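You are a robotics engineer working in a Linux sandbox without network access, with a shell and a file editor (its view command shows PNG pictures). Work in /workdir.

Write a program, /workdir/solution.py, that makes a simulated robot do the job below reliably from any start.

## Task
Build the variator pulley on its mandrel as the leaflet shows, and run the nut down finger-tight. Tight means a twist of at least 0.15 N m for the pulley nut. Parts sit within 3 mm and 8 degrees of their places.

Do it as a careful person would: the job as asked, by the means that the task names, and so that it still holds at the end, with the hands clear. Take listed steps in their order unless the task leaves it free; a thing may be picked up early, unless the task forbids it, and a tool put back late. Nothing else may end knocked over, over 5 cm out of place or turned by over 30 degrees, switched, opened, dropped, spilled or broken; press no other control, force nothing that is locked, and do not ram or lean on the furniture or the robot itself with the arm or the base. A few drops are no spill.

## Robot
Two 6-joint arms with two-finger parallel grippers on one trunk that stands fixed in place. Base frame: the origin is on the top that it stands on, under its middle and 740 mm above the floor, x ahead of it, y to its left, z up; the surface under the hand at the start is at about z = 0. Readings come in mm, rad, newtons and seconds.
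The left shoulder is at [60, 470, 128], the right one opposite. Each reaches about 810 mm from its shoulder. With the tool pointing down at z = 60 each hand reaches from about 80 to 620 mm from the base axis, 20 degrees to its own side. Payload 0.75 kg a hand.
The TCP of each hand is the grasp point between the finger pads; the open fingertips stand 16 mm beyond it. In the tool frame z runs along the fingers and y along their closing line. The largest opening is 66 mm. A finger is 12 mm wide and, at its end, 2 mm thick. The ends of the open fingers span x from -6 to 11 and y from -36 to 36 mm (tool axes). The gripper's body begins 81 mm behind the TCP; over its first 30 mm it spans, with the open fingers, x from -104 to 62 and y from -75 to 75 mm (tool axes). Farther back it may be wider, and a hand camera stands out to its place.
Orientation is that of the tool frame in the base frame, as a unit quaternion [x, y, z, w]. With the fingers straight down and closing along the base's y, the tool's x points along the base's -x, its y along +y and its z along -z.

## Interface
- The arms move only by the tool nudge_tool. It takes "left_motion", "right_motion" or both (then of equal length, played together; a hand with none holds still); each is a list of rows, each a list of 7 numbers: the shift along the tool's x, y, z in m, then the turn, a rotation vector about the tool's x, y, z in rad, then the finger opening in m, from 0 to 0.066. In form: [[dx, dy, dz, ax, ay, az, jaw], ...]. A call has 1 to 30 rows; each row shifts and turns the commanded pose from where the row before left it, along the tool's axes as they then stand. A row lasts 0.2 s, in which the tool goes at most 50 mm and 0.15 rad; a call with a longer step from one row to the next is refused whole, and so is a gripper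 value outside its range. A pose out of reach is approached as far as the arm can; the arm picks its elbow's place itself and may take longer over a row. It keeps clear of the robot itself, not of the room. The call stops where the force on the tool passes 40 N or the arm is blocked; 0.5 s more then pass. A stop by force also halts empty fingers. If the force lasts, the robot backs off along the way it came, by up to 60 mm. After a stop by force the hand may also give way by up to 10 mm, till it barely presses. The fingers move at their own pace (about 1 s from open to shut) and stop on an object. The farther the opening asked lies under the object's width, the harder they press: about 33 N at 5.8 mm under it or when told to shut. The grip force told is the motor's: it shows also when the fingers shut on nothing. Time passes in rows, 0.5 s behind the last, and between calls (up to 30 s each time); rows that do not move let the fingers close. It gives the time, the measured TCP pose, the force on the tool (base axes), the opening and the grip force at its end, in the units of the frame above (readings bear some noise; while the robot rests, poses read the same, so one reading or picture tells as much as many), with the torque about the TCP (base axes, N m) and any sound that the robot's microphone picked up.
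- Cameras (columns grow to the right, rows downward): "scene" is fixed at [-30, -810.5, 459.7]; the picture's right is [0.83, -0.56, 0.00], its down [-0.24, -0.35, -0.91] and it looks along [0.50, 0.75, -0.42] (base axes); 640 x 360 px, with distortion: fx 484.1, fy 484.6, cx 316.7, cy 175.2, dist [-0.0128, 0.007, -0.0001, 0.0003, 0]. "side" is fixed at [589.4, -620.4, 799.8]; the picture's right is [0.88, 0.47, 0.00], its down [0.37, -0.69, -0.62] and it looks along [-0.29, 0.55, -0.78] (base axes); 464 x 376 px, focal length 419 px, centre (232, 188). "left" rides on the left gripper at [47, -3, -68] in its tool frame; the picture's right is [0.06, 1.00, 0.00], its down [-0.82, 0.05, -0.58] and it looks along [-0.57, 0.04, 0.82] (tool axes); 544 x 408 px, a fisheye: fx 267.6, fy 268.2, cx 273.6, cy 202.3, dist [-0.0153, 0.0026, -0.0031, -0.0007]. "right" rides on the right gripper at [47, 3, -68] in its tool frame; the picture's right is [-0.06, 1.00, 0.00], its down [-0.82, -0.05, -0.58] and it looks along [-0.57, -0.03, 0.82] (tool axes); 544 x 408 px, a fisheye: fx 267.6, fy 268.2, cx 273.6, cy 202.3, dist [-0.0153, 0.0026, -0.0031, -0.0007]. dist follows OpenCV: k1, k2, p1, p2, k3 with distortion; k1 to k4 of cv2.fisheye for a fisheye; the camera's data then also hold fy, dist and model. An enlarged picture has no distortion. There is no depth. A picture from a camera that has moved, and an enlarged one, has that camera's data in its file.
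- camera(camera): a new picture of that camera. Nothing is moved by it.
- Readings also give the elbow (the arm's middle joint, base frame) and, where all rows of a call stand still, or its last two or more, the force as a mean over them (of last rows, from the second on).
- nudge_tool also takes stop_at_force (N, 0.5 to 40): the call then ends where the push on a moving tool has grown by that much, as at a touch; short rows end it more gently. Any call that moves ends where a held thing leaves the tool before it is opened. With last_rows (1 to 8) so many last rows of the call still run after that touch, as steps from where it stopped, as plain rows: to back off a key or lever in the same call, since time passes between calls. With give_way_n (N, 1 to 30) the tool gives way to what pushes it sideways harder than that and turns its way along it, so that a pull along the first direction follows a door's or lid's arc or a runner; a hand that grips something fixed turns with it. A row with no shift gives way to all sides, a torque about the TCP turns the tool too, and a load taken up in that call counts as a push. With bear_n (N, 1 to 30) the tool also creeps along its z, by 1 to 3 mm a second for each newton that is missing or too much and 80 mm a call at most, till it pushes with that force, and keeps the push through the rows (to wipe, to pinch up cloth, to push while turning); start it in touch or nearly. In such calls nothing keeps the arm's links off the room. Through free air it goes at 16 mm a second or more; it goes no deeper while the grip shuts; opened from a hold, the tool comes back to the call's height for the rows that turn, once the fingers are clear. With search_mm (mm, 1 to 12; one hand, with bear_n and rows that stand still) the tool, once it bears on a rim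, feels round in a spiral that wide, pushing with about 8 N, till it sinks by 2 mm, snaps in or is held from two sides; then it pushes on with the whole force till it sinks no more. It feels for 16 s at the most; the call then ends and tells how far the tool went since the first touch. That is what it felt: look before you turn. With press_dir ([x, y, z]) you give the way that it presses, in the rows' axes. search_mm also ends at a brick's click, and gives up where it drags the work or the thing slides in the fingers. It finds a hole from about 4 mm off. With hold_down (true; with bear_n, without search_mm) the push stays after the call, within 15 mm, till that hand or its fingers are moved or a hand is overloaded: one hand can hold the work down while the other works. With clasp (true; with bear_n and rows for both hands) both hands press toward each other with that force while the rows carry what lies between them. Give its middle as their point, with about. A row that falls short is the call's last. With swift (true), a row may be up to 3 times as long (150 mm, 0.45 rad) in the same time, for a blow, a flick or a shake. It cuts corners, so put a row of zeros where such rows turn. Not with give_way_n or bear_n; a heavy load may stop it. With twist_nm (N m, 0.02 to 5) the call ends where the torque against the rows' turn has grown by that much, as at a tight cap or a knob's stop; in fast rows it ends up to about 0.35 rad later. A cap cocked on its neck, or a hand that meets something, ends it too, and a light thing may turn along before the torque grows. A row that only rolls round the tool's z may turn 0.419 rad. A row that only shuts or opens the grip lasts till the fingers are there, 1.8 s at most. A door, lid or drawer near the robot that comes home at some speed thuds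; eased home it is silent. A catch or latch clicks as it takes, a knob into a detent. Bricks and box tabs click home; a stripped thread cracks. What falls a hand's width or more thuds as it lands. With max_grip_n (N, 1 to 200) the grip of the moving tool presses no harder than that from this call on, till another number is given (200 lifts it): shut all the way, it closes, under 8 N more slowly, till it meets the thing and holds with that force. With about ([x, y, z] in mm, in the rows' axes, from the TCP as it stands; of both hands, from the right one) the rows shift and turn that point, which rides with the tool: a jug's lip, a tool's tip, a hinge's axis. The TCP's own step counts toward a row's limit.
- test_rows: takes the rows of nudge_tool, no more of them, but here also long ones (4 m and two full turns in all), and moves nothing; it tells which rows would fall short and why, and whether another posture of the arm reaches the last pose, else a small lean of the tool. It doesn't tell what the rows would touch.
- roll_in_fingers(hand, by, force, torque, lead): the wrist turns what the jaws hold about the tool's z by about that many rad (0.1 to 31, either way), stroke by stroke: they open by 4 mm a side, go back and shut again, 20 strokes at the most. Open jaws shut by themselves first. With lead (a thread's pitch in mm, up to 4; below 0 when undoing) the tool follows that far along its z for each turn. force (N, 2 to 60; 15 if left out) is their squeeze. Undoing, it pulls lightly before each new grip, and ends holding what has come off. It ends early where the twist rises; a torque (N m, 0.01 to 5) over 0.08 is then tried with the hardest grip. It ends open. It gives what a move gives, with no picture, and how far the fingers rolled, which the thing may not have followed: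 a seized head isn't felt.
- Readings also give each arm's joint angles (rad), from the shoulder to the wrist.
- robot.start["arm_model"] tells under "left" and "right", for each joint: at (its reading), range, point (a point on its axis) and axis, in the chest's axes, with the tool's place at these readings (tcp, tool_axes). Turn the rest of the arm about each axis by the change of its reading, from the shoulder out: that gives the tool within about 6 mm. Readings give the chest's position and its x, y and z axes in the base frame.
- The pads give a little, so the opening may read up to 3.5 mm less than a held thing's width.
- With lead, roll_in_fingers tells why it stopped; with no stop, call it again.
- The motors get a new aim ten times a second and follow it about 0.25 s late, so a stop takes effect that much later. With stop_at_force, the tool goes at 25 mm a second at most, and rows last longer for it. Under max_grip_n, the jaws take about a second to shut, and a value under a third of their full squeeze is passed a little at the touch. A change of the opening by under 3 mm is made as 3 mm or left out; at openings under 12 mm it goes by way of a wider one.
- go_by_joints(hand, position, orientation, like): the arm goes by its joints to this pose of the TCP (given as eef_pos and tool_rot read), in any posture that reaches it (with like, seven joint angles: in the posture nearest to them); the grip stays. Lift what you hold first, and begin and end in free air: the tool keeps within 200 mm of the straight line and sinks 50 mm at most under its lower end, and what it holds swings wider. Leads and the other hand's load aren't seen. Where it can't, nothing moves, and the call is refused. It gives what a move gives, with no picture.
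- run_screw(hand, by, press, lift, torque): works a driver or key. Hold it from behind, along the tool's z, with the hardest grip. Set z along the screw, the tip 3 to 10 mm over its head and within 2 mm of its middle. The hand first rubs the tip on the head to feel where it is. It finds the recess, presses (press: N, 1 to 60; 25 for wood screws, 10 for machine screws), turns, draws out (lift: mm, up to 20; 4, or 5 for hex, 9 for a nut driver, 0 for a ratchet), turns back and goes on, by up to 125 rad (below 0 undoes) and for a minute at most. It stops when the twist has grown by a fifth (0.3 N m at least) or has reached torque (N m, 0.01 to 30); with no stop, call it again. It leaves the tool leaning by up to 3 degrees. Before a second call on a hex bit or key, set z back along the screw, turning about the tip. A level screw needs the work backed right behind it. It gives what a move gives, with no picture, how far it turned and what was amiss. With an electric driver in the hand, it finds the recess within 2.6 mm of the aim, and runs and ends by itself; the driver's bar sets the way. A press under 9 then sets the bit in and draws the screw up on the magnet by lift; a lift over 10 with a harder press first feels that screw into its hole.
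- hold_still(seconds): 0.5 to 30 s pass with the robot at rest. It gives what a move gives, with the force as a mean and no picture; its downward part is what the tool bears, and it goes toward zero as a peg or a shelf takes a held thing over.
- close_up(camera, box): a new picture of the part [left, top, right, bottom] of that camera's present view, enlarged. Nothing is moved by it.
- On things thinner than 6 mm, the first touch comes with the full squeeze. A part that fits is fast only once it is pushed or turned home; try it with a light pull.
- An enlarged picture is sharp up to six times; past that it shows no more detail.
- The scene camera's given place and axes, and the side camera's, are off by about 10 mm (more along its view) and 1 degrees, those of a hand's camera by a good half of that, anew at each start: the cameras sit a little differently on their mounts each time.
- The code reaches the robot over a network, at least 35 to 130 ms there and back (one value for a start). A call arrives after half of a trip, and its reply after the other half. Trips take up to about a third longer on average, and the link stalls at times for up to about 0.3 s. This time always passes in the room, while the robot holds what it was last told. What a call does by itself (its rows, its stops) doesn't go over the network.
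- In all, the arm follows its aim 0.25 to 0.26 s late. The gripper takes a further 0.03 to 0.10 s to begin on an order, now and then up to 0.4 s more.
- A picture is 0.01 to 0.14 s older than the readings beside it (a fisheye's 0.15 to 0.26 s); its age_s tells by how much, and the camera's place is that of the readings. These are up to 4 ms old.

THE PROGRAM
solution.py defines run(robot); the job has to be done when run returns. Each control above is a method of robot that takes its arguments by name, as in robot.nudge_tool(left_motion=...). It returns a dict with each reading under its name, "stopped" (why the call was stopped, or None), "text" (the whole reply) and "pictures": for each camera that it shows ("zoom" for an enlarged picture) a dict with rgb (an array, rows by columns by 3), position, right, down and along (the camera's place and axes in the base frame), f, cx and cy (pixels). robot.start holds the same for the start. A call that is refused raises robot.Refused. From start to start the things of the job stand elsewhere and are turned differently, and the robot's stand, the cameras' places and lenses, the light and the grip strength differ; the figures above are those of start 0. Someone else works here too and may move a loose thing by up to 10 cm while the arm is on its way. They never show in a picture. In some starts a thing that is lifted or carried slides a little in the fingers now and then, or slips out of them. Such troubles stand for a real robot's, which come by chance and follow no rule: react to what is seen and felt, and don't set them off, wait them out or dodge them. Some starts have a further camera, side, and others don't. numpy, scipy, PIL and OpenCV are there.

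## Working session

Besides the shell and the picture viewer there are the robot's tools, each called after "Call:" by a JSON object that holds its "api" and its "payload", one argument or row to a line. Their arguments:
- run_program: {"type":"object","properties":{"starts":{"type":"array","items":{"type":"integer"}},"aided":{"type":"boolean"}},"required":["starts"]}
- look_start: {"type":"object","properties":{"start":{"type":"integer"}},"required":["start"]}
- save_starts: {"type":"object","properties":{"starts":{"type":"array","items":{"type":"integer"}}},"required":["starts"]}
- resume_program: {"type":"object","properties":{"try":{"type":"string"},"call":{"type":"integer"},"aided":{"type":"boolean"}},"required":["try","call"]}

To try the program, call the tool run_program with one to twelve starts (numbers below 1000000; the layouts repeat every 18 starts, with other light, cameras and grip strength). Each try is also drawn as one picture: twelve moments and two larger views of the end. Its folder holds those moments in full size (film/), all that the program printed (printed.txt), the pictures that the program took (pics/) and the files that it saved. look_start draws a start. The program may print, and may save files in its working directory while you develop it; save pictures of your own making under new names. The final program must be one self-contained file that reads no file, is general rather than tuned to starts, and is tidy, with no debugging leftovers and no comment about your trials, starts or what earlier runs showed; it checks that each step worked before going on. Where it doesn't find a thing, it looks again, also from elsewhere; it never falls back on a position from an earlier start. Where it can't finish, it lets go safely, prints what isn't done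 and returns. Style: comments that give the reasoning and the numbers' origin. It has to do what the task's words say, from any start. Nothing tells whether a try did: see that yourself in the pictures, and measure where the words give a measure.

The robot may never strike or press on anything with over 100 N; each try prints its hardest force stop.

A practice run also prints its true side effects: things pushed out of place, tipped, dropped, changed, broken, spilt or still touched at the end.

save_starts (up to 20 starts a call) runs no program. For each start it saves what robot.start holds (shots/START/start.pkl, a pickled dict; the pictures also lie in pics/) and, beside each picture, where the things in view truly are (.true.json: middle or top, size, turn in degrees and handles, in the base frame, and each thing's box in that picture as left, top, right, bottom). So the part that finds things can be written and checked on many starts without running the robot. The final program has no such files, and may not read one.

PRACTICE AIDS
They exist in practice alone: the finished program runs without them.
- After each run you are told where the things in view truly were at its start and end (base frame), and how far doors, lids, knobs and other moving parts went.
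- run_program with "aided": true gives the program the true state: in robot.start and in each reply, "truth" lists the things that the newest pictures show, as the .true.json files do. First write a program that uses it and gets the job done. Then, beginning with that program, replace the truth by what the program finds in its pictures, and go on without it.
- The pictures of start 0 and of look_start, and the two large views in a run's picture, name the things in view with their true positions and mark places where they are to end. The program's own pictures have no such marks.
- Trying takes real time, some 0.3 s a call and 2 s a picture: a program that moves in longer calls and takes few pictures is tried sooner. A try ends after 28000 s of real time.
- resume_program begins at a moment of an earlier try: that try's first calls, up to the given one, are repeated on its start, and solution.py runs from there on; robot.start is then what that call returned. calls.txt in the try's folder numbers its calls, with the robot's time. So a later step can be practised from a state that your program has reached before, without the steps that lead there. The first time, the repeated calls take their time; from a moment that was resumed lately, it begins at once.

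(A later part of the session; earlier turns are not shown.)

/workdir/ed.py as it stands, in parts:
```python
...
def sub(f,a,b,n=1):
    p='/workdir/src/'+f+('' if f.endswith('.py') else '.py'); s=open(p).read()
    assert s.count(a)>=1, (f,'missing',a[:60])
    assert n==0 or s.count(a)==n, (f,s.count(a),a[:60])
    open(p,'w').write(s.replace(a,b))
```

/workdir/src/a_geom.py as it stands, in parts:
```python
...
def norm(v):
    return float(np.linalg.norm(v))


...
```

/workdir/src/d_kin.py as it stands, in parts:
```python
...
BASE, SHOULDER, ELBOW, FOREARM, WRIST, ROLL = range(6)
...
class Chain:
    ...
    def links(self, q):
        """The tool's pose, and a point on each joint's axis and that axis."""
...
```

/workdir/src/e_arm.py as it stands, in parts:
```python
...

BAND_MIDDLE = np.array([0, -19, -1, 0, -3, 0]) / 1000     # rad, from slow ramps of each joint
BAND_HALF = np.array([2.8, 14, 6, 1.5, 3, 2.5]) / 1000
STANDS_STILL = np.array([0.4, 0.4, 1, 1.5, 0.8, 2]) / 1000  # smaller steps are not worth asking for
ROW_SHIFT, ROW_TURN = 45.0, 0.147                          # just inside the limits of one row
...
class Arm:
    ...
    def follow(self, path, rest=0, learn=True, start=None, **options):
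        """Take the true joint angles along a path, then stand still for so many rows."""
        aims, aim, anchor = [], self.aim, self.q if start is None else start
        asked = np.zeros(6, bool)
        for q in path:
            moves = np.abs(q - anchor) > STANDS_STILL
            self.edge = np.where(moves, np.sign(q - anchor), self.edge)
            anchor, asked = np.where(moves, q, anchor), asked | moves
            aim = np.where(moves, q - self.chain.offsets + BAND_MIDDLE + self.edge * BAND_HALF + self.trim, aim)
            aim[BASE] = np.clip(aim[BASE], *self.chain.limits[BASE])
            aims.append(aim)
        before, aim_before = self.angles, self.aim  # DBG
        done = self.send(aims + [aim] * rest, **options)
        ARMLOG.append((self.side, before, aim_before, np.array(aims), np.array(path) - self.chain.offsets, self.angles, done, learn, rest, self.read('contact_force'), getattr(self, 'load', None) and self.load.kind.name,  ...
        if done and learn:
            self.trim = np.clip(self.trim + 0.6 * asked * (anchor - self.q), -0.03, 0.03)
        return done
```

```bash
cd /workdir && cat ed.py && python3 - <<'E'
from ed import sub
sub('e_arm','''BAND_MIDDLE = np.array([0, -19, -1, 0, -3, 0]) / 1000     # rad, from slow ramps of each joint
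BAND_HALF = np.array([2.8, 14, 6, 1.5, 3, 2.5]) / 1000
''','''BAND_MIDDLE = np.array([0, -20.5, -7, 0, -2, 0]) / 1000     # rad, as the joints show it in slow ramps
BAND_HALF = np.array([2.8, 14.5, 7, 1.5, 3, 2.5]) / 1000
BAND_REACH = 500    # mm out to the wrist at which the shoulder has that band; it grows with the weight's lever
''')
sub('e_arm','''            aim = np.where(moves, q - self.chain.offsets + BAND_MIDDLE + self.edge * BAND_HALF + self.trim, aim)
''','''            lead = BAND_MIDDLE + self.edge * BAND_HALF
            lead[SHOULDER] *= norm((self.chain.links(q)[1][WRIST] - self.chain.shoulder)[:2]) / BAND_REACH
            aim = np.where(moves, q - self.chain.offsets + lead + self.trim, aim)
''')
E
cat src/a_geom.py src/b_view.py src/c_parts.py
```

```text
import sys
def sub(f,a,b,n=1):
    p='/workdir/src/'+f+('' if f.endswith('.py') else '.py'); s=open(p).read()
    assert s.count(a)>=1, (f,'missing',a[:60])
    assert n==0 or s.count(a)==n, (f,s.count(a),a[:60])
    open(p,'w').write(s.replace(a,b))
import collections
import contextlib
import functools
import itertools
import math

import cv2
import numpy as np
from scipy import ndimage
from scipy.optimize import least_squares
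from scipy.spatial.transform import Rotation

DEG = math.pi / 180
X, Y, Z = np.eye(3)
inv = np.linalg.inv


# --------------------------------------------------------------------------
# Poses are 4x4 matrices; lengths are in mm.
# --------------------------------------------------------------------------

def rot(vector):
    return cv2.Rodrigues(np.asarray(vector, float))[0]


def rotvec(matrix):
    m = matrix
    sine = np.array([m[2, 1] - m[1, 2], m[0, 2] - m[2, 0], m[1, 0] - m[0, 1]]) / 2
    cosine, size = (m[0, 0] + m[1, 1] + m[2, 2] - 1) / 2, math.sqrt(sine @ sine)
    if cosine < -0.99:
        return Rotation.from_matrix(m[:3, :3]).as_rotvec()
    return sine * (math.atan2(size, cosine) / size if size > 1e-12 else 1.0)


def spin(axis, angles):
    """Rotation matrices round one axis by an angle or an array of them."""
    x, y, z = axis
    cross = np.array([[0, -z, y], [z, 0, -x], [-y, x, 0]])
    angles = np.asarray(angles)[..., None, None]
    return np.eye(3) + np.sin(angles) * cross + (1 - np.cos(angles)) * (cross @ cross)


def pose(position=(0, 0, 0), rotation=np.eye(3)):
    """A pose, or a stack of them if positions or rotations come as stacks."""
    out = np.zeros(np.broadcast_shapes(np.shape(position)[:-1], np.shape(rotation)[:-2]) + (4, 4))
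    out[..., :3, :3], out[..., :3, 3], out[..., 3, 3] = rotation, position, 1
    return out


def turned(vector, about=(0, 0, 0)):
    """The pose that turns by a rotation vector round a point."""
    rotation = rot(vector)
    return pose(about - rotation @ about, rotation)


def upright(position, yaw=0.0):
    return pose(position, spin(Z, yaw))


def raised(p, height):
    return pose(Z * height) @ p


def apply(p, points):
    return np.asarray(points, float) @ p[:3, :3].T + p[:3, 3]


def unit(v):
    v = np.asarray(v, float)
    return v / (np.linalg.norm(v, axis=-1, keepdims=True) + 1e-12)


def norm(v):
    return float(np.linalg.norm(v))


def wrap(angle, period=2 * math.pi):
    return (angle + period / 2) % period - period / 2


def heading(v):
    return math.atan2(v[1], v[0])


def polar(radius, angle, z=0.0):
    return np.array([radius * math.cos(angle), radius * math.sin(angle), z])


def angle_between(a, b):
    return math.acos(np.clip(unit(a) @ unit(b), -1, 1))


def swing(a, b):
    """Rotation vector of the shortest turn from direction a to direction b."""
    return unit(np.cross(a, b)) * angle_between(a, b)


def difference(a, b):
    """Shift and turn, in the outer axes, that lead from pose b to pose a."""
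    return np.r_[a[:3, 3] - b[:3, 3], rotvec(a[:3, :3] @ b[:3, :3].T)]


def displaced(p, step):
    return pose(p[:3, 3] + step[:3], rot(step[3:]) @ p[:3, :3])


# --------------------------------------------------------------------------
# Shapes: triangles that hide things, and edges that show in a picture.
# --------------------------------------------------------------------------

NOTHING = np.zeros((0, 3, 3))


class Shape:
    def __init__(self):
        self.triangles = NOTHING
        self.points = np.zeros((0, 3))
        self.tangents = np.zeros((0, 3))
        self.cylinders = []

    def line(self, a, b, step=1.0):
        a, b = np.asarray(a, float), np.asarray(b, float)
        count = max(1, round(norm(b - a) / step))
        share = (np.arange(count)[:, None] + 0.5) / count
        return self._edge(a + share * (b - a), np.tile(unit(b - a), (count, 1)))

    def outline(self, corners, step=1.0):
        for a, b in zip(corners, np.roll(corners, -1, axis=0)):
            self.line(a, b, step)
        return self

    def circle(self, radius, z, step=1.0, start=0.0, end=2 * math.pi):
        count = max(3, round((end - start) * radius / step))
        a = start + (end - start) * (np.arange(count) + 0.5) / count
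        return self._edge(np.c_[radius * np.cos(a), radius * np.sin(a), np.full(count, z)],
                          np.c_[-np.sin(a), np.cos(a), np.zeros(count)])

    def flanks(self, radius, low, high, step=1.0):
        """The two outline edges of a cylinder round z; they depend on the view."""
        self.cylinders.append((radius, np.arange(low + step / 2, high, step)))
        return self

    def lathe(self, profile, sides=24):
        """Surface of revolution round z through the (radius, z) points."""
        a = np.arange(sides) * 2 * math.pi / sides
        rings = [np.c_[r * np.cos(a), r * np.sin(a), np.full(sides, z)] for r, z in profile]
        for lower, upper in zip(rings, rings[1:]):
            self._band(lower, upper)
        return self

    def block(self, lower, upper):
        """Solid between two convex polygons with matching corners."""
        lower, upper = np.asarray(lower, float), np.asarray(upper, float)
        self._band(lower, upper)
        for cap in (lower, upper):
            self._faces([cap[[0, i, i + 1]] for i in range(1, len(cap) - 1)])
        return self

    def box(self, low, high):
        (x0, y0, z0), (x1, y1, z1) = low, high
        return self.block(rectangle(x0, x1, y0, y1, z0), rectangle(x0, x1, y0, y1, z1))

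    def add(self, other, placement, edges=True):
        self._faces(apply(placement, other.triangles))
        if not edges:
            return self
        if placement[2, 2] > 0.999 and norm(placement[:2, 3]) < 0.5:
            self.cylinders += [(radius, heights + placement[2, 3]) for radius, heights in other.cylinders]
        return self._edge(apply(placement, other.points), other.tangents @ placement[:3, :3].T)

    def samples(self, eye):
        """Edge points and their directions for an eye given in the shape's own frame."""
        points, tangents = [self.points], [self.tangents]
        reach = math.hypot(eye[0], eye[1])
        for radius, heights in self.cylinders:
            if reach > 1.5 * radius:
                for side in (-1, 1):
                    foot = polar(radius, heading(eye) + side * math.acos(radius / reach))
                    points.append(foot + heights[:, None] * Z)
                    tangents.append(np.tile(Z, (len(heights), 1)))
        return np.vstack(points), np.vstack(tangents)

    def _edge(self, points, tangents):
        self.points = np.vstack([self.points, points])
        self.tangents = np.vstack([self.tangents, tangents])
        return self

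    def _faces(self, triangles):
        self.triangles = np.concatenate([self.triangles, np.reshape(triangles, (-1, 3, 3))])

    def _band(self, lower, upper):
        lower_next, upper_next = np.roll(lower, -1, axis=0), np.roll(upper, -1, axis=0)
        self._faces(np.stack([lower, lower_next, upper_next], axis=1))
        self._faces(np.stack([lower, upper_next, upper], axis=1))


def rectangle(x0, x1, y0, y1, z):
    return np.array([[x0, y0, z], [x1, y0, z], [x1, y1, z], [x0, y1, z]], float)


def hexagon(radius, z):
    return np.array([polar(radius, i * 60 * DEG, z) for i in range(6)])


def first_hit(eye, rays, triangles):
    """Distance along each unit ray to the nearest triangle (inf where there is none)."""
    if not len(triangles) or not len(rays):
        return np.full(len(rays), np.inf)
    a, b, c = np.moveaxis(triangles - eye, 1, 0)
    walls = [np.cross(a, b), np.cross(b, c), np.cross(c, a)]
    volume = np.einsum('ij,ij->i', a, walls[1])
    u, v, w = (np.float32(rays) @ np.float32(wall.T * np.sign(volume)) for wall in walls)
    ray, face = np.nonzero((u > 0) & (v > 0) & (w > 0))
    out = np.full(len(rays), np.inf)
    np.minimum.at(out, ray, np.abs(volume[face]) / (u[ray, face] + v[ray, face] + w[ray, face]))
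    return out


# --------------------------------------------------------------------------
# Pictures, and fitting a shape's edges to them.
# --------------------------------------------------------------------------

EDGE_FLOOR = 0.16   # colour step (root of 8-bit values, over 2 px) that stands out of the grain


class Lens:
    """Projection of one picture, in the camera's own frame."""

    def __init__(self, picture):
        self.focal = np.array([picture['f'], picture.get('fy', picture['f'])], float)
        self.centre = np.array([picture['cx'], picture['cy']], float) - 0.5
        self.model, self.dist = picture.get('model'), picture.get('dist')
        self.size = np.array(picture['rgb'].shape[1::-1])

    def _radius(self, angle):
        """Distance from the picture's centre, in focal lengths, of a ray so far off the axis."""
        if self.model == 'fisheye':
            return angle * np.polyval([*self.dist[::-1], 1], angle ** 2)
        r = np.tan(np.minimum(angle, 1.5))
        return r * np.polyval([self.dist[1], self.dist[0], 1], r ** 2) if self.model else r

    def pixels(self, points):
        side = np.linalg.norm(points[..., :2], axis=-1, keepdims=True) + 1e-9
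        radius = self._radius(np.arctan2(side, points[..., 2:]))
        return points[..., :2] / side * radius * self.focal + self.centre

    def rays(self, pixels):
        flat = (pixels - self.centre) / self.focal
        angles = np.linspace(0, 1.4, 1400)
        angle = np.interp(np.linalg.norm(flat, axis=-1, keepdims=True), self._radius(angles), angles)
        return np.concatenate([unit(flat) * np.sin(angle), np.cos(angle)], axis=-1)

    def shows(self, pixels, margin=2):
        inside = np.all((pixels >= margin) & (pixels <= self.size - 1 - margin), axis=-1)
        if self.model == 'fisheye':  # the image circle ends 1.07 focal lengths out
            inside &= np.linalg.norm((pixels - self.centre) / self.focal, axis=-1) < 1.03
        return inside


def stated_pose(picture):
    u, _, vt = np.linalg.svd(np.column_stack([picture[k] for k in ('right', 'down', 'along')]))
    return pose(picture['position'], u @ vt)


def lookup(image, pixels):
    """Bilinear values of an image at an (n, m, 2) array of pixel places."""
    return cv2.remap(image, np.float32(pixels), None, cv2.INTER_LINEAR, borderMode=cv2.BORDER_REPLICATE)


class View:
    """A picture with its lens, the camera's pose, and the tints in which that camera shows the table."""

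    def __init__(self, picture, camera, table):
        self.lens, self.camera, self.table, self.rgb = Lens(picture), camera, table, picture['rgb']
        # The square root evens out contrast between lit and shaded places.
        self.tone = cv2.GaussianBlur(np.sqrt(np.float32(self.rgb) + 4), (0, 0), 0.8)
        self.blockers, self.maps = NOTHING, {}

    @property
    def eye(self):
        return self.camera[:3, 3]

    def pixels(self, points):
        return self.lens.pixels(apply(inv(self.camera), points))

    def rays(self, pixels):
        return self.lens.rays(np.asarray(pixels, float)) @ self.camera[:3, :3].T

    def on_level(self, pixels, z):
        rays = self.rays(pixels)
        return self.eye + rays * (z - self.eye[2]) / np.minimum(rays[..., 2:], -1e-3)

    def scale(self, point):
        """Pixels per mm at a point, across the line of sight."""
        across = unit(np.cross(point - self.eye, self.camera[:3, 1]))
        return norm(self.pixels(point + across) - self.pixels(point))

    def sees(self, points, triangles, slack=0.7):
        """Which points lie in the picture with nothing in front of them."""
        seen = self.lens.shows(self.pixels(points))
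        offsets = points[seen] - self.eye
        hit = first_hit(self.eye, unit(offsets), np.concatenate([triangles, self.blockers]))
        seen[seen] = hit > np.linalg.norm(offsets, axis=1) - slack
        return seen

    def tints(self, pixels):
        """How pale (short of green), how warm and how bright places are. Against the table, the light's cast drops out."""
        red, green, blue = np.moveaxis(np.log(lookup(self.tone, pixels) ** 2 + 2), -1, 0)
        return np.stack([(red + blue) / 2 - green, red - blue, green], axis=-1) - self.table

    def coloured(self, kind, placement, hiding=NOTHING):
        """The share of a part's visible surface that has the colour it should."""
        corners = self.pixels(apply(placement, kind.corners))
        grid = np.stack(np.meshgrid(*np.linspace(corners.min(axis=0), corners.max(axis=0), 24).T), axis=-1)
        rays = self.rays(grid.reshape(-1, 2))
        own = first_hit(self.eye, rays, apply(placement, kind.shape.triangles))
        seen = (own < first_hit(self.eye, rays, np.concatenate([hiding, self.blockers]))) & self.lens.shows(grid).ravel()
        # In the hand's shadow, brightness counts against the rest of the picture.
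        shade = min(np.median(np.log(self.tone[::8, ::8, 1] ** 2 + 2)) - self.table[2], 0)
        tints = self.tints(grid).reshape(-1, 3)[seen] - Z * shade
        return np.sum(np.all((tints > kind.colour[0]) & (tints < kind.colour[1]), axis=1)) / max(len(tints), 30)

    def edge_samples(self, shape, placement, hiding=NOTHING, most=1500):
        """The shape's visible edge points and their directions."""
        points, tangents = shape.samples(apply(inv(placement), self.eye))
        chosen = slice(None, None, math.ceil(len(points) / most))
        points, tangents = apply(placement, points[chosen]), tangents[chosen] @ placement[:3, :3].T
        seen = self.sees(points, np.concatenate([apply(placement, shape.triangles), hiding]))
        seen &= np.abs(np.sum(unit(points - self.eye) * tangents, axis=1)) < 0.985
        return points[seen], tangents[seen]

    def edge_normals(self, points, tangents):
        """Pixel places of edge points, and the unit normals of the edges there."""
        pixels = self.pixels(points)
        along = unit(self.pixels(points + 0.1 * tangents) - pixels)
        return pixels, np.stack([-along[..., 1], along[..., 0]], axis=-1)

    def find_edges(self, pixels, normals, reach, keep=3):
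        """Offsets along each normal of the strongest colour steps, and their strengths."""
        step = max(0.5, reach / 24)
        count = math.ceil(reach / step) + 3
        offsets = np.arange(-count, count + 1) * step
        along = np.c_[normals[:, 1], -normals[:, 0]][:, None]
        line = pixels[:, None] + normals[:, None] * offsets[:, None]
        profile = sum(lookup(self.tone, line + along * shift) for shift in (-3, -1.5, 0, 1.5, 3)) / 5
        lag = max(1, round(1 / step))
        slope = np.linalg.norm(profile[:, 2 * lag:] - profile[:, :-2 * lag], axis=2)
        before, here, after = slope[:, :-2], slope[:, 1:-1], slope[:, 2:]
        peaks = np.where((here > before) & (here >= after) & (here > EDGE_FLOOR), here, 0)
        place = offsets[lag + 1:-lag - 1] + step * 0.5 * (after - before) / np.maximum(2 * here - before - after, 1e-6)
        best = np.argsort(-peaks, axis=1)[:, :keep]
< truncated lines 358-453 >
...      reaches=(4 * shrink, 3 * shrink, 2 * shrink, 4, 3, 2)))
    return sorted(fits, key=lambda fit: -fit.support)


# --------------------------------------------------------------------------
# The things, as measured from enlarged pictures. A part has z along its axis
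# (or up, as it is built in) and its origin at the middle of its foot.
# --------------------------------------------------------------------------

SEAT_Z = 44.4          # top of the fixed face's cone, on which the bush stands
TIP_Z = 101.9          # end of the mandrel's thread
BUSH_HEIGHT = 33.0
PLATE_HEIGHT = 10.6
WASHER_HEIGHT = 3.0
TRAY_Z, BAR_Y = 8.0, -64.0     # a tray's thickness; the place of the bar across the narrow one
RIB_TOP = 38.0         # above the sliding face's foot, like its rim
TIP = pose((3.3, 0, 16), rot(Y * 4.05 * DEG))   # middle of the fingers' ends, and their lean, in the tool


def post_shape():
    """The round part of the mandrel: the fixed face, the shaft and its thread."""
    shape = Shape().lathe([(0, 29.3), (56, 29.3), (56, 32.2), (40, 36.2), (6.85, SEAT_Z)], 32)
    shape.lathe([(6.85, SEAT_Z), (6.85, 86.6), (5.95, 87.6), (5.95, 100.4), (4.9, TIP_Z), (0, TIP_Z)], 16)
    shape.circle(56, 32.2, 2.5).circle(56, 29.3, 5).circle(6.85, SEAT_Z).circle(4.9, TIP_Z, 0.6)
    return shape.flanks(6.85, 46, 86).flanks(5.95, 89, 100, 0.7)


def bolt_shape(z):
    return Shape().block(hexagon(4.2, z), hexagon(4.2, z + 3.5)).outline(hexagon(4.2, z + 3.5), 1.4)


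def mandrel_shape():
    """The whole mandrel. Its blue base has edges only, because parts may stand on it."""
    shape = post_shape()
    for sx, sy in itertools.product((-1, 1), repeat=2):
        shape.add(bolt_shape(10), upright((sx * 53, sy * 63, 0), 90 * DEG))
    for side in (-1, 1):
        shape.line((side * 64.6, -62, 9.3), (side * 64.6, 62, 9.3), 3)
        shape.line((-52, side * 74.8, 9.3), (52, side * 74.8, 9.3), 3)
    return shape


def bush_shape():
    h = BUSH_HEIGHT
    shape = Shape().lathe([(7.05, 0), (9.2, 0), (10, 0.9), (10, h - 0.9), (9.2, h), (7.05, h), (7.05, 0)])
    for rim, end in ((0.9, 0), (h - 0.9, h)):
        shape.circle(10, rim, 0.7).circle(9.2, end, 0.7).circle(7.05, end, 0.5)
    return shape.flanks(10, 1, h - 1, 0.5)


def face_shape():
    """The sliding face, with a rib on x and the roller channels at 30, 90, ... degrees."""
    shape = Shape().lathe([(14, 0), (56, 10), (56, 12.6), (48, 12.6), (48, RIB_TOP), (44.6, RIB_TOP),
                           (44.6, 18.2), (17.6, 12)], 36)
    shape.lathe([(17.6, 12), (17.6, 24.2), (14, 24.2), (14, 31.2), (11.2, 31.2), (10.16, 30.2), (10.16, 0), (14, 0)])
    shape.circle(56, 12.6, 3).circle(48, RIB_TOP, 2).circle(44.6, RIB_TOP, 2)
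    shape.circle(14, 31.2).circle(11.2, 31.2).circle(17.6, 24.2, 2).circle(14, 24.2, 2)

    def wedge(channel, z):
        half = (43.3 - 2 * channel) * math.tan(30 * DEG)
        return np.array([(2 * channel, 0, z), (43.3, -half, z), (43.3, half, z)])

    wall = Shape().block(wedge(7.62, 12), wedge(7.62, 21.2)).block(wedge(8.62, 21.2), wedge(8.62, 22.2))
    point, left, right = wedge(8.62, 22.2)
    wall.line(point, left, 1.5).line(point, right, 1.5)
    rib = Shape().box((36.4, -2, 22.2), (44.6, 2, 36.1))
    rib.block(rectangle(36.4, 44.6, -2, 2, 36.1), rectangle(36.4, 44.6, -1.07, 1.07, RIB_TOP))
    rib.line((36.4, -1.07, RIB_TOP), (36.4, 1.07, RIB_TOP), 0.4)
    for side in (-1, 1):
        rib.line((36.4, side * 2, 36.1), (44.6, side * 2, 36.1), 0.7)
        rib.line((36.4, side * 1.07, RIB_TOP), (44.6, side * 1.07, RIB_TOP), 0.7)
        rib.line((36.4, side * 2, 22.2), (36.4, side * 2, 36.1), 0.7)
    for i in range(6):
        shape.add(wall, turned(Z * i * 60 * DEG))
    for i in range(3):
        shape.add(rib, turned(Z * i * 120 * DEG))
    return shape


def plate_shape():
    """The ramp plate, with a notch on x."""
    radius, thick, half, bottom = 43.7, 2.5, 5.73, 31.2
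    gap, mouth = math.asin(half / radius), math.sqrt(radius ** 2 - half ** 2)
    sector = np.array([polar(radius, a) for a in np.linspace(gap, 120 * DEG - gap, 10)]
                      + [polar(9, 90 * DEG - 9.5 * DEG), polar(9, 30 * DEG + 9.5 * DEG)])
    third = Shape().block(sector, sector + Z * thick).box((7.15, -half, 0), (bottom, half, thick))
    third.circle(radius, thick, 1.5, gap, 120 * DEG - gap).circle(radius, 0, 3, gap, 120 * DEG - gap)
    for z in (0, thick):
        third.line((bottom, -half, z), (bottom, half, z), 0.7)
        for side in (-1, 1):
            third.line((bottom, side * half, z), (mouth, side * half, z), 0.7)
    pad = Shape().box((17.5, -5.1, thick), (38.7, 5.1, 3.9)).outline(rectangle(17.5, 38.7, -5.1, 5.1, 3.9), 3)
    shape = Shape().lathe([(12, 0), (12, PLATE_HEIGHT), (7.15, PLATE_HEIGHT), (7.15, 0)])
    for i in range(3):
        shape.add(third, turned(Z * i * 120 * DEG))
    for i in range(6):
        shape.add(pad, turned(Z * (30 + i * 60) * DEG))
    return shape.circle(12, PLATE_HEIGHT, 0.7).circle(7.15, PLATE_HEIGHT, 0.5).circle(12, thick)


def roller_shape():
    """A roller, with its origin in its middle."""
    shape = Shape().lathe([(0, -7), (8.2, -7), (9, -6.2), (9, 6.2), (8.2, 7), (0, 7)], 20).flanks(9, -6, 6, 0.35)
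    for end in (-1, 1):
        shape.circle(9, end * 6.2, 0.7).circle(8.2, end * 7, 0.7).circle(6.6, end * 7.1).circle(3, end * 7.1)
    return shape


def guide_shape():
    """A slide guide: a head 11 x 16 on two legs, with the slot for the rib open toward x."""
    shape = Shape().box((-5.5, -8, 13), (5.5, 8, 20)).box((-5.5, -8, 10), (-1.5, 8, 13))
    shape.box((-5.5, -5.1, 1.9), (-1.5, 5.1, 10)).box((-5.5, -4.1, 0), (-1.5, 4.1, 1.9))
    shape.outline(rectangle(-5.5, 5.5, -8, 8, 20), 0.5)
    edges = [((-5.5, -4.1, 0), (-5.5, 4.1, 0)), ((-1.5, -8, 20), (-1.5, 8, 20))]     # a seam shows on its top
    for s in (-1, 1):
        shape.box((-1.5, s * 2.28, 10), (5.5, s * 8, 13)).box((-1.5, s * 2.28, 1.9), (5.5, s * 5.1, 10))
        edges += [((-5.5, s * 8, 10), (5.5, s * 8, 10)), ((-5.5, s * 4.1, 0), (5.5, s * 4.1, 0)),
                  ((5.5, s * 2.28, 1.9), (5.5, s * 2.28, 13)), ((5.5, s * 2.28, 13), (5.5, 0, 13))]
        for x in (-5.5, 5.5):
            edges += [((x, s * 8, 10), (x, s * 8, 20)), ((x, s * 8, 10), (x, s * 5.1, 10)),
                      ((x, s * 5.1, 10), (x, s * 5.1, 1.9)), ((x, s * 5.1, 1.9), (x, s * 4.1, 0))]
    for a, b in edges:
        shape.line(a, b, 0.5)
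    return shape


def washer_shape():
    h = WASHER_HEIGHT
    shape = Shape().lathe([(6.35, 0.45), (6.8, 0), (15, 0), (15, h), (6.8, h), (6.35, h - 0.45), (6.35, 0.45)])
    for side, bore in ((0, 0.45), (h, h - 0.45)):
        shape.circle(15, side, 0.6).circle(6.8, side, 1.5).circle(6.35, bore, 0.6)
    return shape


def nut_shape():
    """The flange nut, with corners on x and flats 19 mm apart across y."""
    shape = Shape().lathe([(6.14, 14), (6.14, 0), (12.5, 0), (12.5, 2.1), (9.5, 2.1)])
    shape.block(hexagon(10.95, 2.1), hexagon(10.95, 13.9)).outline(hexagon(10.6, 14), 0.5)
    for corner in hexagon(10.95, 0):
        shape.line(corner + Z * 2.1, corner + Z * 13.5, 0.7)
    shape.outline(hexagon(10.95, 2.1)).circle(12.5, 2.1, 0.7).circle(12.5, 0, 0.7)
    return shape.circle(6.14, 14, 0.5).circle(6.14, 0, 0.5)


def tray_shape():
    """The narrow tray: a board with three pockets, and a bar with a peg that is meant for the washer."""
    shape = Shape()
    boxes = [((-25, -107.5, 0), (25, 107.5, TRAY_Z), 3), ((-16, BAR_Y - 4, TRAY_Z), (16, BAR_Y + 4, 16), 1)]
    for y in (-14, 28, 70):
        boxes.append(((-8.8, y - 9.3, TRAY_Z), (8.8, y + 9.3, 12.3), 1))
        shape.outline(rectangle(-6.35, 6.35, y - 6.85, y + 6.85, 12.3))
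    for low, high, step in boxes:
        shape.box(low, high)
        for z in (low[2], high[2]):
            shape.outline(rectangle(low[0], high[0], low[1], high[1], z), step)
    for side in (-1, 1):
        shape.add(bolt_shape(TRAY_Z), upright((side * 18, -side * 100.5, 0), 90 * DEG))
    return shape.add(Shape().lathe([(5.2, 16), (5.2, 18.4), (0, 18.4)]).circle(5.2, 18.4), pose(Y * BAR_Y))


def leaflet_shape():
    """The leaflet: an A3 sheet that leans back on a prop, with its origin in the middle of its foot."""
    shape = Shape()
    for low in np.arange(0, 1, 0.04):
        shape.block(rectangle(145 * low + 0.5, 193, -211, 211, 267 * low),
                    rectangle(145 * (low + 0.04) + 0.5, 193, -211, 211, 267 * (low + 0.04)))
    return shape.outline(np.array([(0, -211, 0), (0, 211, 0), (145, 211, 267), (145, -211, 267)]), 6)


def finger_ring(opening, side, back):
    """Corners of a finger's cross-section so far behind its end. The pads part a little toward the hand."""
    half, inner = 5.05 + 0.28 * back, opening / 2 - 0.14 + 0.1 * back
    return apply(TIP, rectangle(-half, half, side * inner, side * (inner + 1.6 + 0.354 * back), -back))


def fingers_shape(opening):
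    shape = Shape()
    for side in (-1, 1):
        end, middle = finger_ring(opening, side, 0), finger_ring(opening, side, 45)
        shape.block(end, finger_ring(opening, side, 70)).outline(end, 0.4)
        for a, b in zip(end, middle):
            shape.line(a, b)
        window = finger_ring(opening, side, 17.7)[:2].mean(axis=0)   # point of the opening in the pad
        for share in (0.285, 0.715):
            shape.line(window, middle[0] + (middle[1] - middle[0]) * share)
    return shape


def grips(point, width, tilts, closings=(Y,), deeper=0.0, floor=-np.inf):
    """Tool poses in a part's frame, each with the width that it holds.

    The fingers come from the part's top, tilted by so many degrees round the closing line.
    Their ends meet the point, or go a little deeper, but keep their corners above the floor.
    """
    turns = [spin(closing, tilt * DEG) @ np.column_stack([np.cross(closing, -Z), closing, -Z])
             for closing in closings for tilt in tilts]
    tools = [pose(point, turn) @ pose(Z * deeper - TIP[:3, 3]) for turn in turns]
    return [(raised(tool, max(floor - apply(tool, finger_ring(width, 1, 0))[:, 2].min(), 0)), width) for tool in tools]


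# Pale, warm and bright. Wood is warm by 0.4 and the mandrel's base by -0.45; steel mirrors the table.
METAL = (-0.1, -0.28, -9), (0.28, 0.28, 9)
PLASTIC = (0.03, -0.28, -0.1), (0.28, 0.28, 9)
YELLOW = (-0.3, 0.2, -9), (0.06, 9, 9)
SCARLET = (0.3, 0.5, -9), (9, 9, 9)


class Kind:
    """What is known of one sort of part.

    colour: the least and the most of the tints that it shows.
    rests: the directions in the part that can point up when it lies still; the first is as built in.
    order: in how many turns round its z it looks the same (0 if it is round).
    ends: whether it is the same with its ends swapped.
    steady: how many of the rests, from the first on, it can be set down in.
    final: how many of the holds, from the first on, it can be built in with.
    spare: by how many mm the fingers open wider than it, where they have room.
    """

    def __init__(self, name, count, shape, rests, order, holds=(), colour=METAL, ends=False, steady=None, final=None, spare=8):
        self.name, self.count, self.shape, self.order, self.colour, self.ends = name, count, shape, order, colour, ends
        self.rests, self.steady, self.final, self.spare = unit(rests), steady or len(rests), final or len(holds), spare
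        self.grips, self.widths = np.array([g for g, _ in holds]), np.array([w for _, w in holds])
        self.corners = np.unique(shape.triangles.reshape(-1, 3).round(2), axis=0)
        self.middle = Z * (self.corners[:, 2].min() + self.corners[:, 2].max()) / 2
        self.radius = float(np.linalg.norm(self.corners - self.middle, axis=1).max())
        self.symmetries = upright((0, 0, 0), np.linspace(0, 2 * math.pi, order or 24, endpoint=False))
        if ends:
            self.symmetries = np.concatenate([self.symmetries, self.symmetries @ turned(Y * math.pi, self.middle)])

    def resting(self, up, place, step):
        """The unlike poses, step apart in yaw, with that direction up and the middle over a place on the ground."""
        if abs(up[2]) > 0.999:
            period = 2 * math.pi / self.order if self.order else step
        else:
            period = math.pi if self.ends and not up[2] else 2 * math.pi
        tipped = rot(swing(up, Z)) if up[2] > -0.999 else rot(Y * math.pi)
        height = -((self.corners - self.middle) @ tipped[2]).min()
        turns = spin(Z, np.arange(0, period - 1e-6, step)) @ tipped
        return pose(place + Z * height - turns @ self.middle, turns)

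    def equivalent(self, placement, like):
        """Of the poses that look the same as this one, the one that is turned most like another."""
        same = max(placement @ self.symmetries, key=lambda p: np.sum(p[:3, :3] * like[:3, :3]))
        return same if self.order else pose(same[:3, 3], rot(swing(like[:3, 2], same[:3, 2])) @ like[:3, :3])

    def mismatch(self, a, b):
        """How far apart two poses of such a part are: mm at its middle, and degrees."""
        return norm(apply(a, self.middle) - apply(b, self.middle)), norm(difference(self.equivalent(a, b), b)[3:]) / DEG


ROUND_HUB = [polar(1, i * 15 * DEG) for i in range(8)]     # a third of a turn is all that differs
ALL_ROUND = range(-180, 180, 10)
# The fingers' ends go as deep as they can, since a part may slide in them. On the sliding face
# they open so little that they come to stand on the step round its hub.
BUSH = Kind('steel bush', 1, bush_shape(), [Z, X], 0, grips(Z * 22, 20, range(-56, 57, 7)), ends=True)
FACE = Kind('sliding face', 1, face_shape(), [Z], 3, grips(Z * 24.5, 28, range(-24, 25, 6), ROUND_HUB, floor=24.2), spare=5)
ROLLER = Kind('roller', 6, roller_shape(), [X, Z], 0, colour=SCARLET, ends=True,
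              holds=[(pose(X * 2.5, np.column_stack([-Y, Z, -X])) @ pose(-TIP[:3, 3]), 14)]
              + grips(0 * Z, 18, range(-90, 91, 10), deeper=2), final=1)
PLATE = Kind('ramp plate', 1, plate_shape(), [Z], 3, grips(Z * 4.6, 24, range(-30, 31, 6), ROUND_HUB, floor=3.4))
GUIDE = Kind('slide guide', 3, guide_shape(), [Z, X, -X, (0, 1, 0.36), (0, -1, 0.36), -Z], 1,
             grips(Z * 14.5, 16, ALL_ROUND, (Y, -Y)) + grips(Z * 14.5, 11, ALL_ROUND, (X, -X)), PLASTIC)
WASHER = Kind('washer', 1, washer_shape(), [Z, (0.18, 0, 1)], 0, grips(-0.3 * Z, 30, range(-16, 9, 6), floor=-0.7),
              YELLOW, ends=True, steady=1)
# The nut goes on by its flats. Corners and flange serve to set it upright.
NUT = Kind('nut', 1, nut_shape(), [Z, (0, 1, -0.21), -Z], 6,
           grips(Z * 6.5, 19, (0, -8, 8, -16, 16, -30, 30, -45, 45), floor=4.5) + grips(Z * 8, 21.9, range(-60, 61, 10), (X,))
           + grips(Z * 1, 25, range(120, 241, 10), (X,), deeper=2), final=5)
KINDS = [BUSH, FACE, ROLLER, PLATE, GUIDE, WASHER, NUT]     # in the leaflet's order
MANDREL = Kind('mandrel', 1, mandrel_shape(), [Z], 2)
TRAY = Kind('tray', 1, tray_shape(), [Z], 1)
LEAFLET = Kind('leaflet', 1, leaflet_shape(), [Z], 1)
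POST = post_shape()
```

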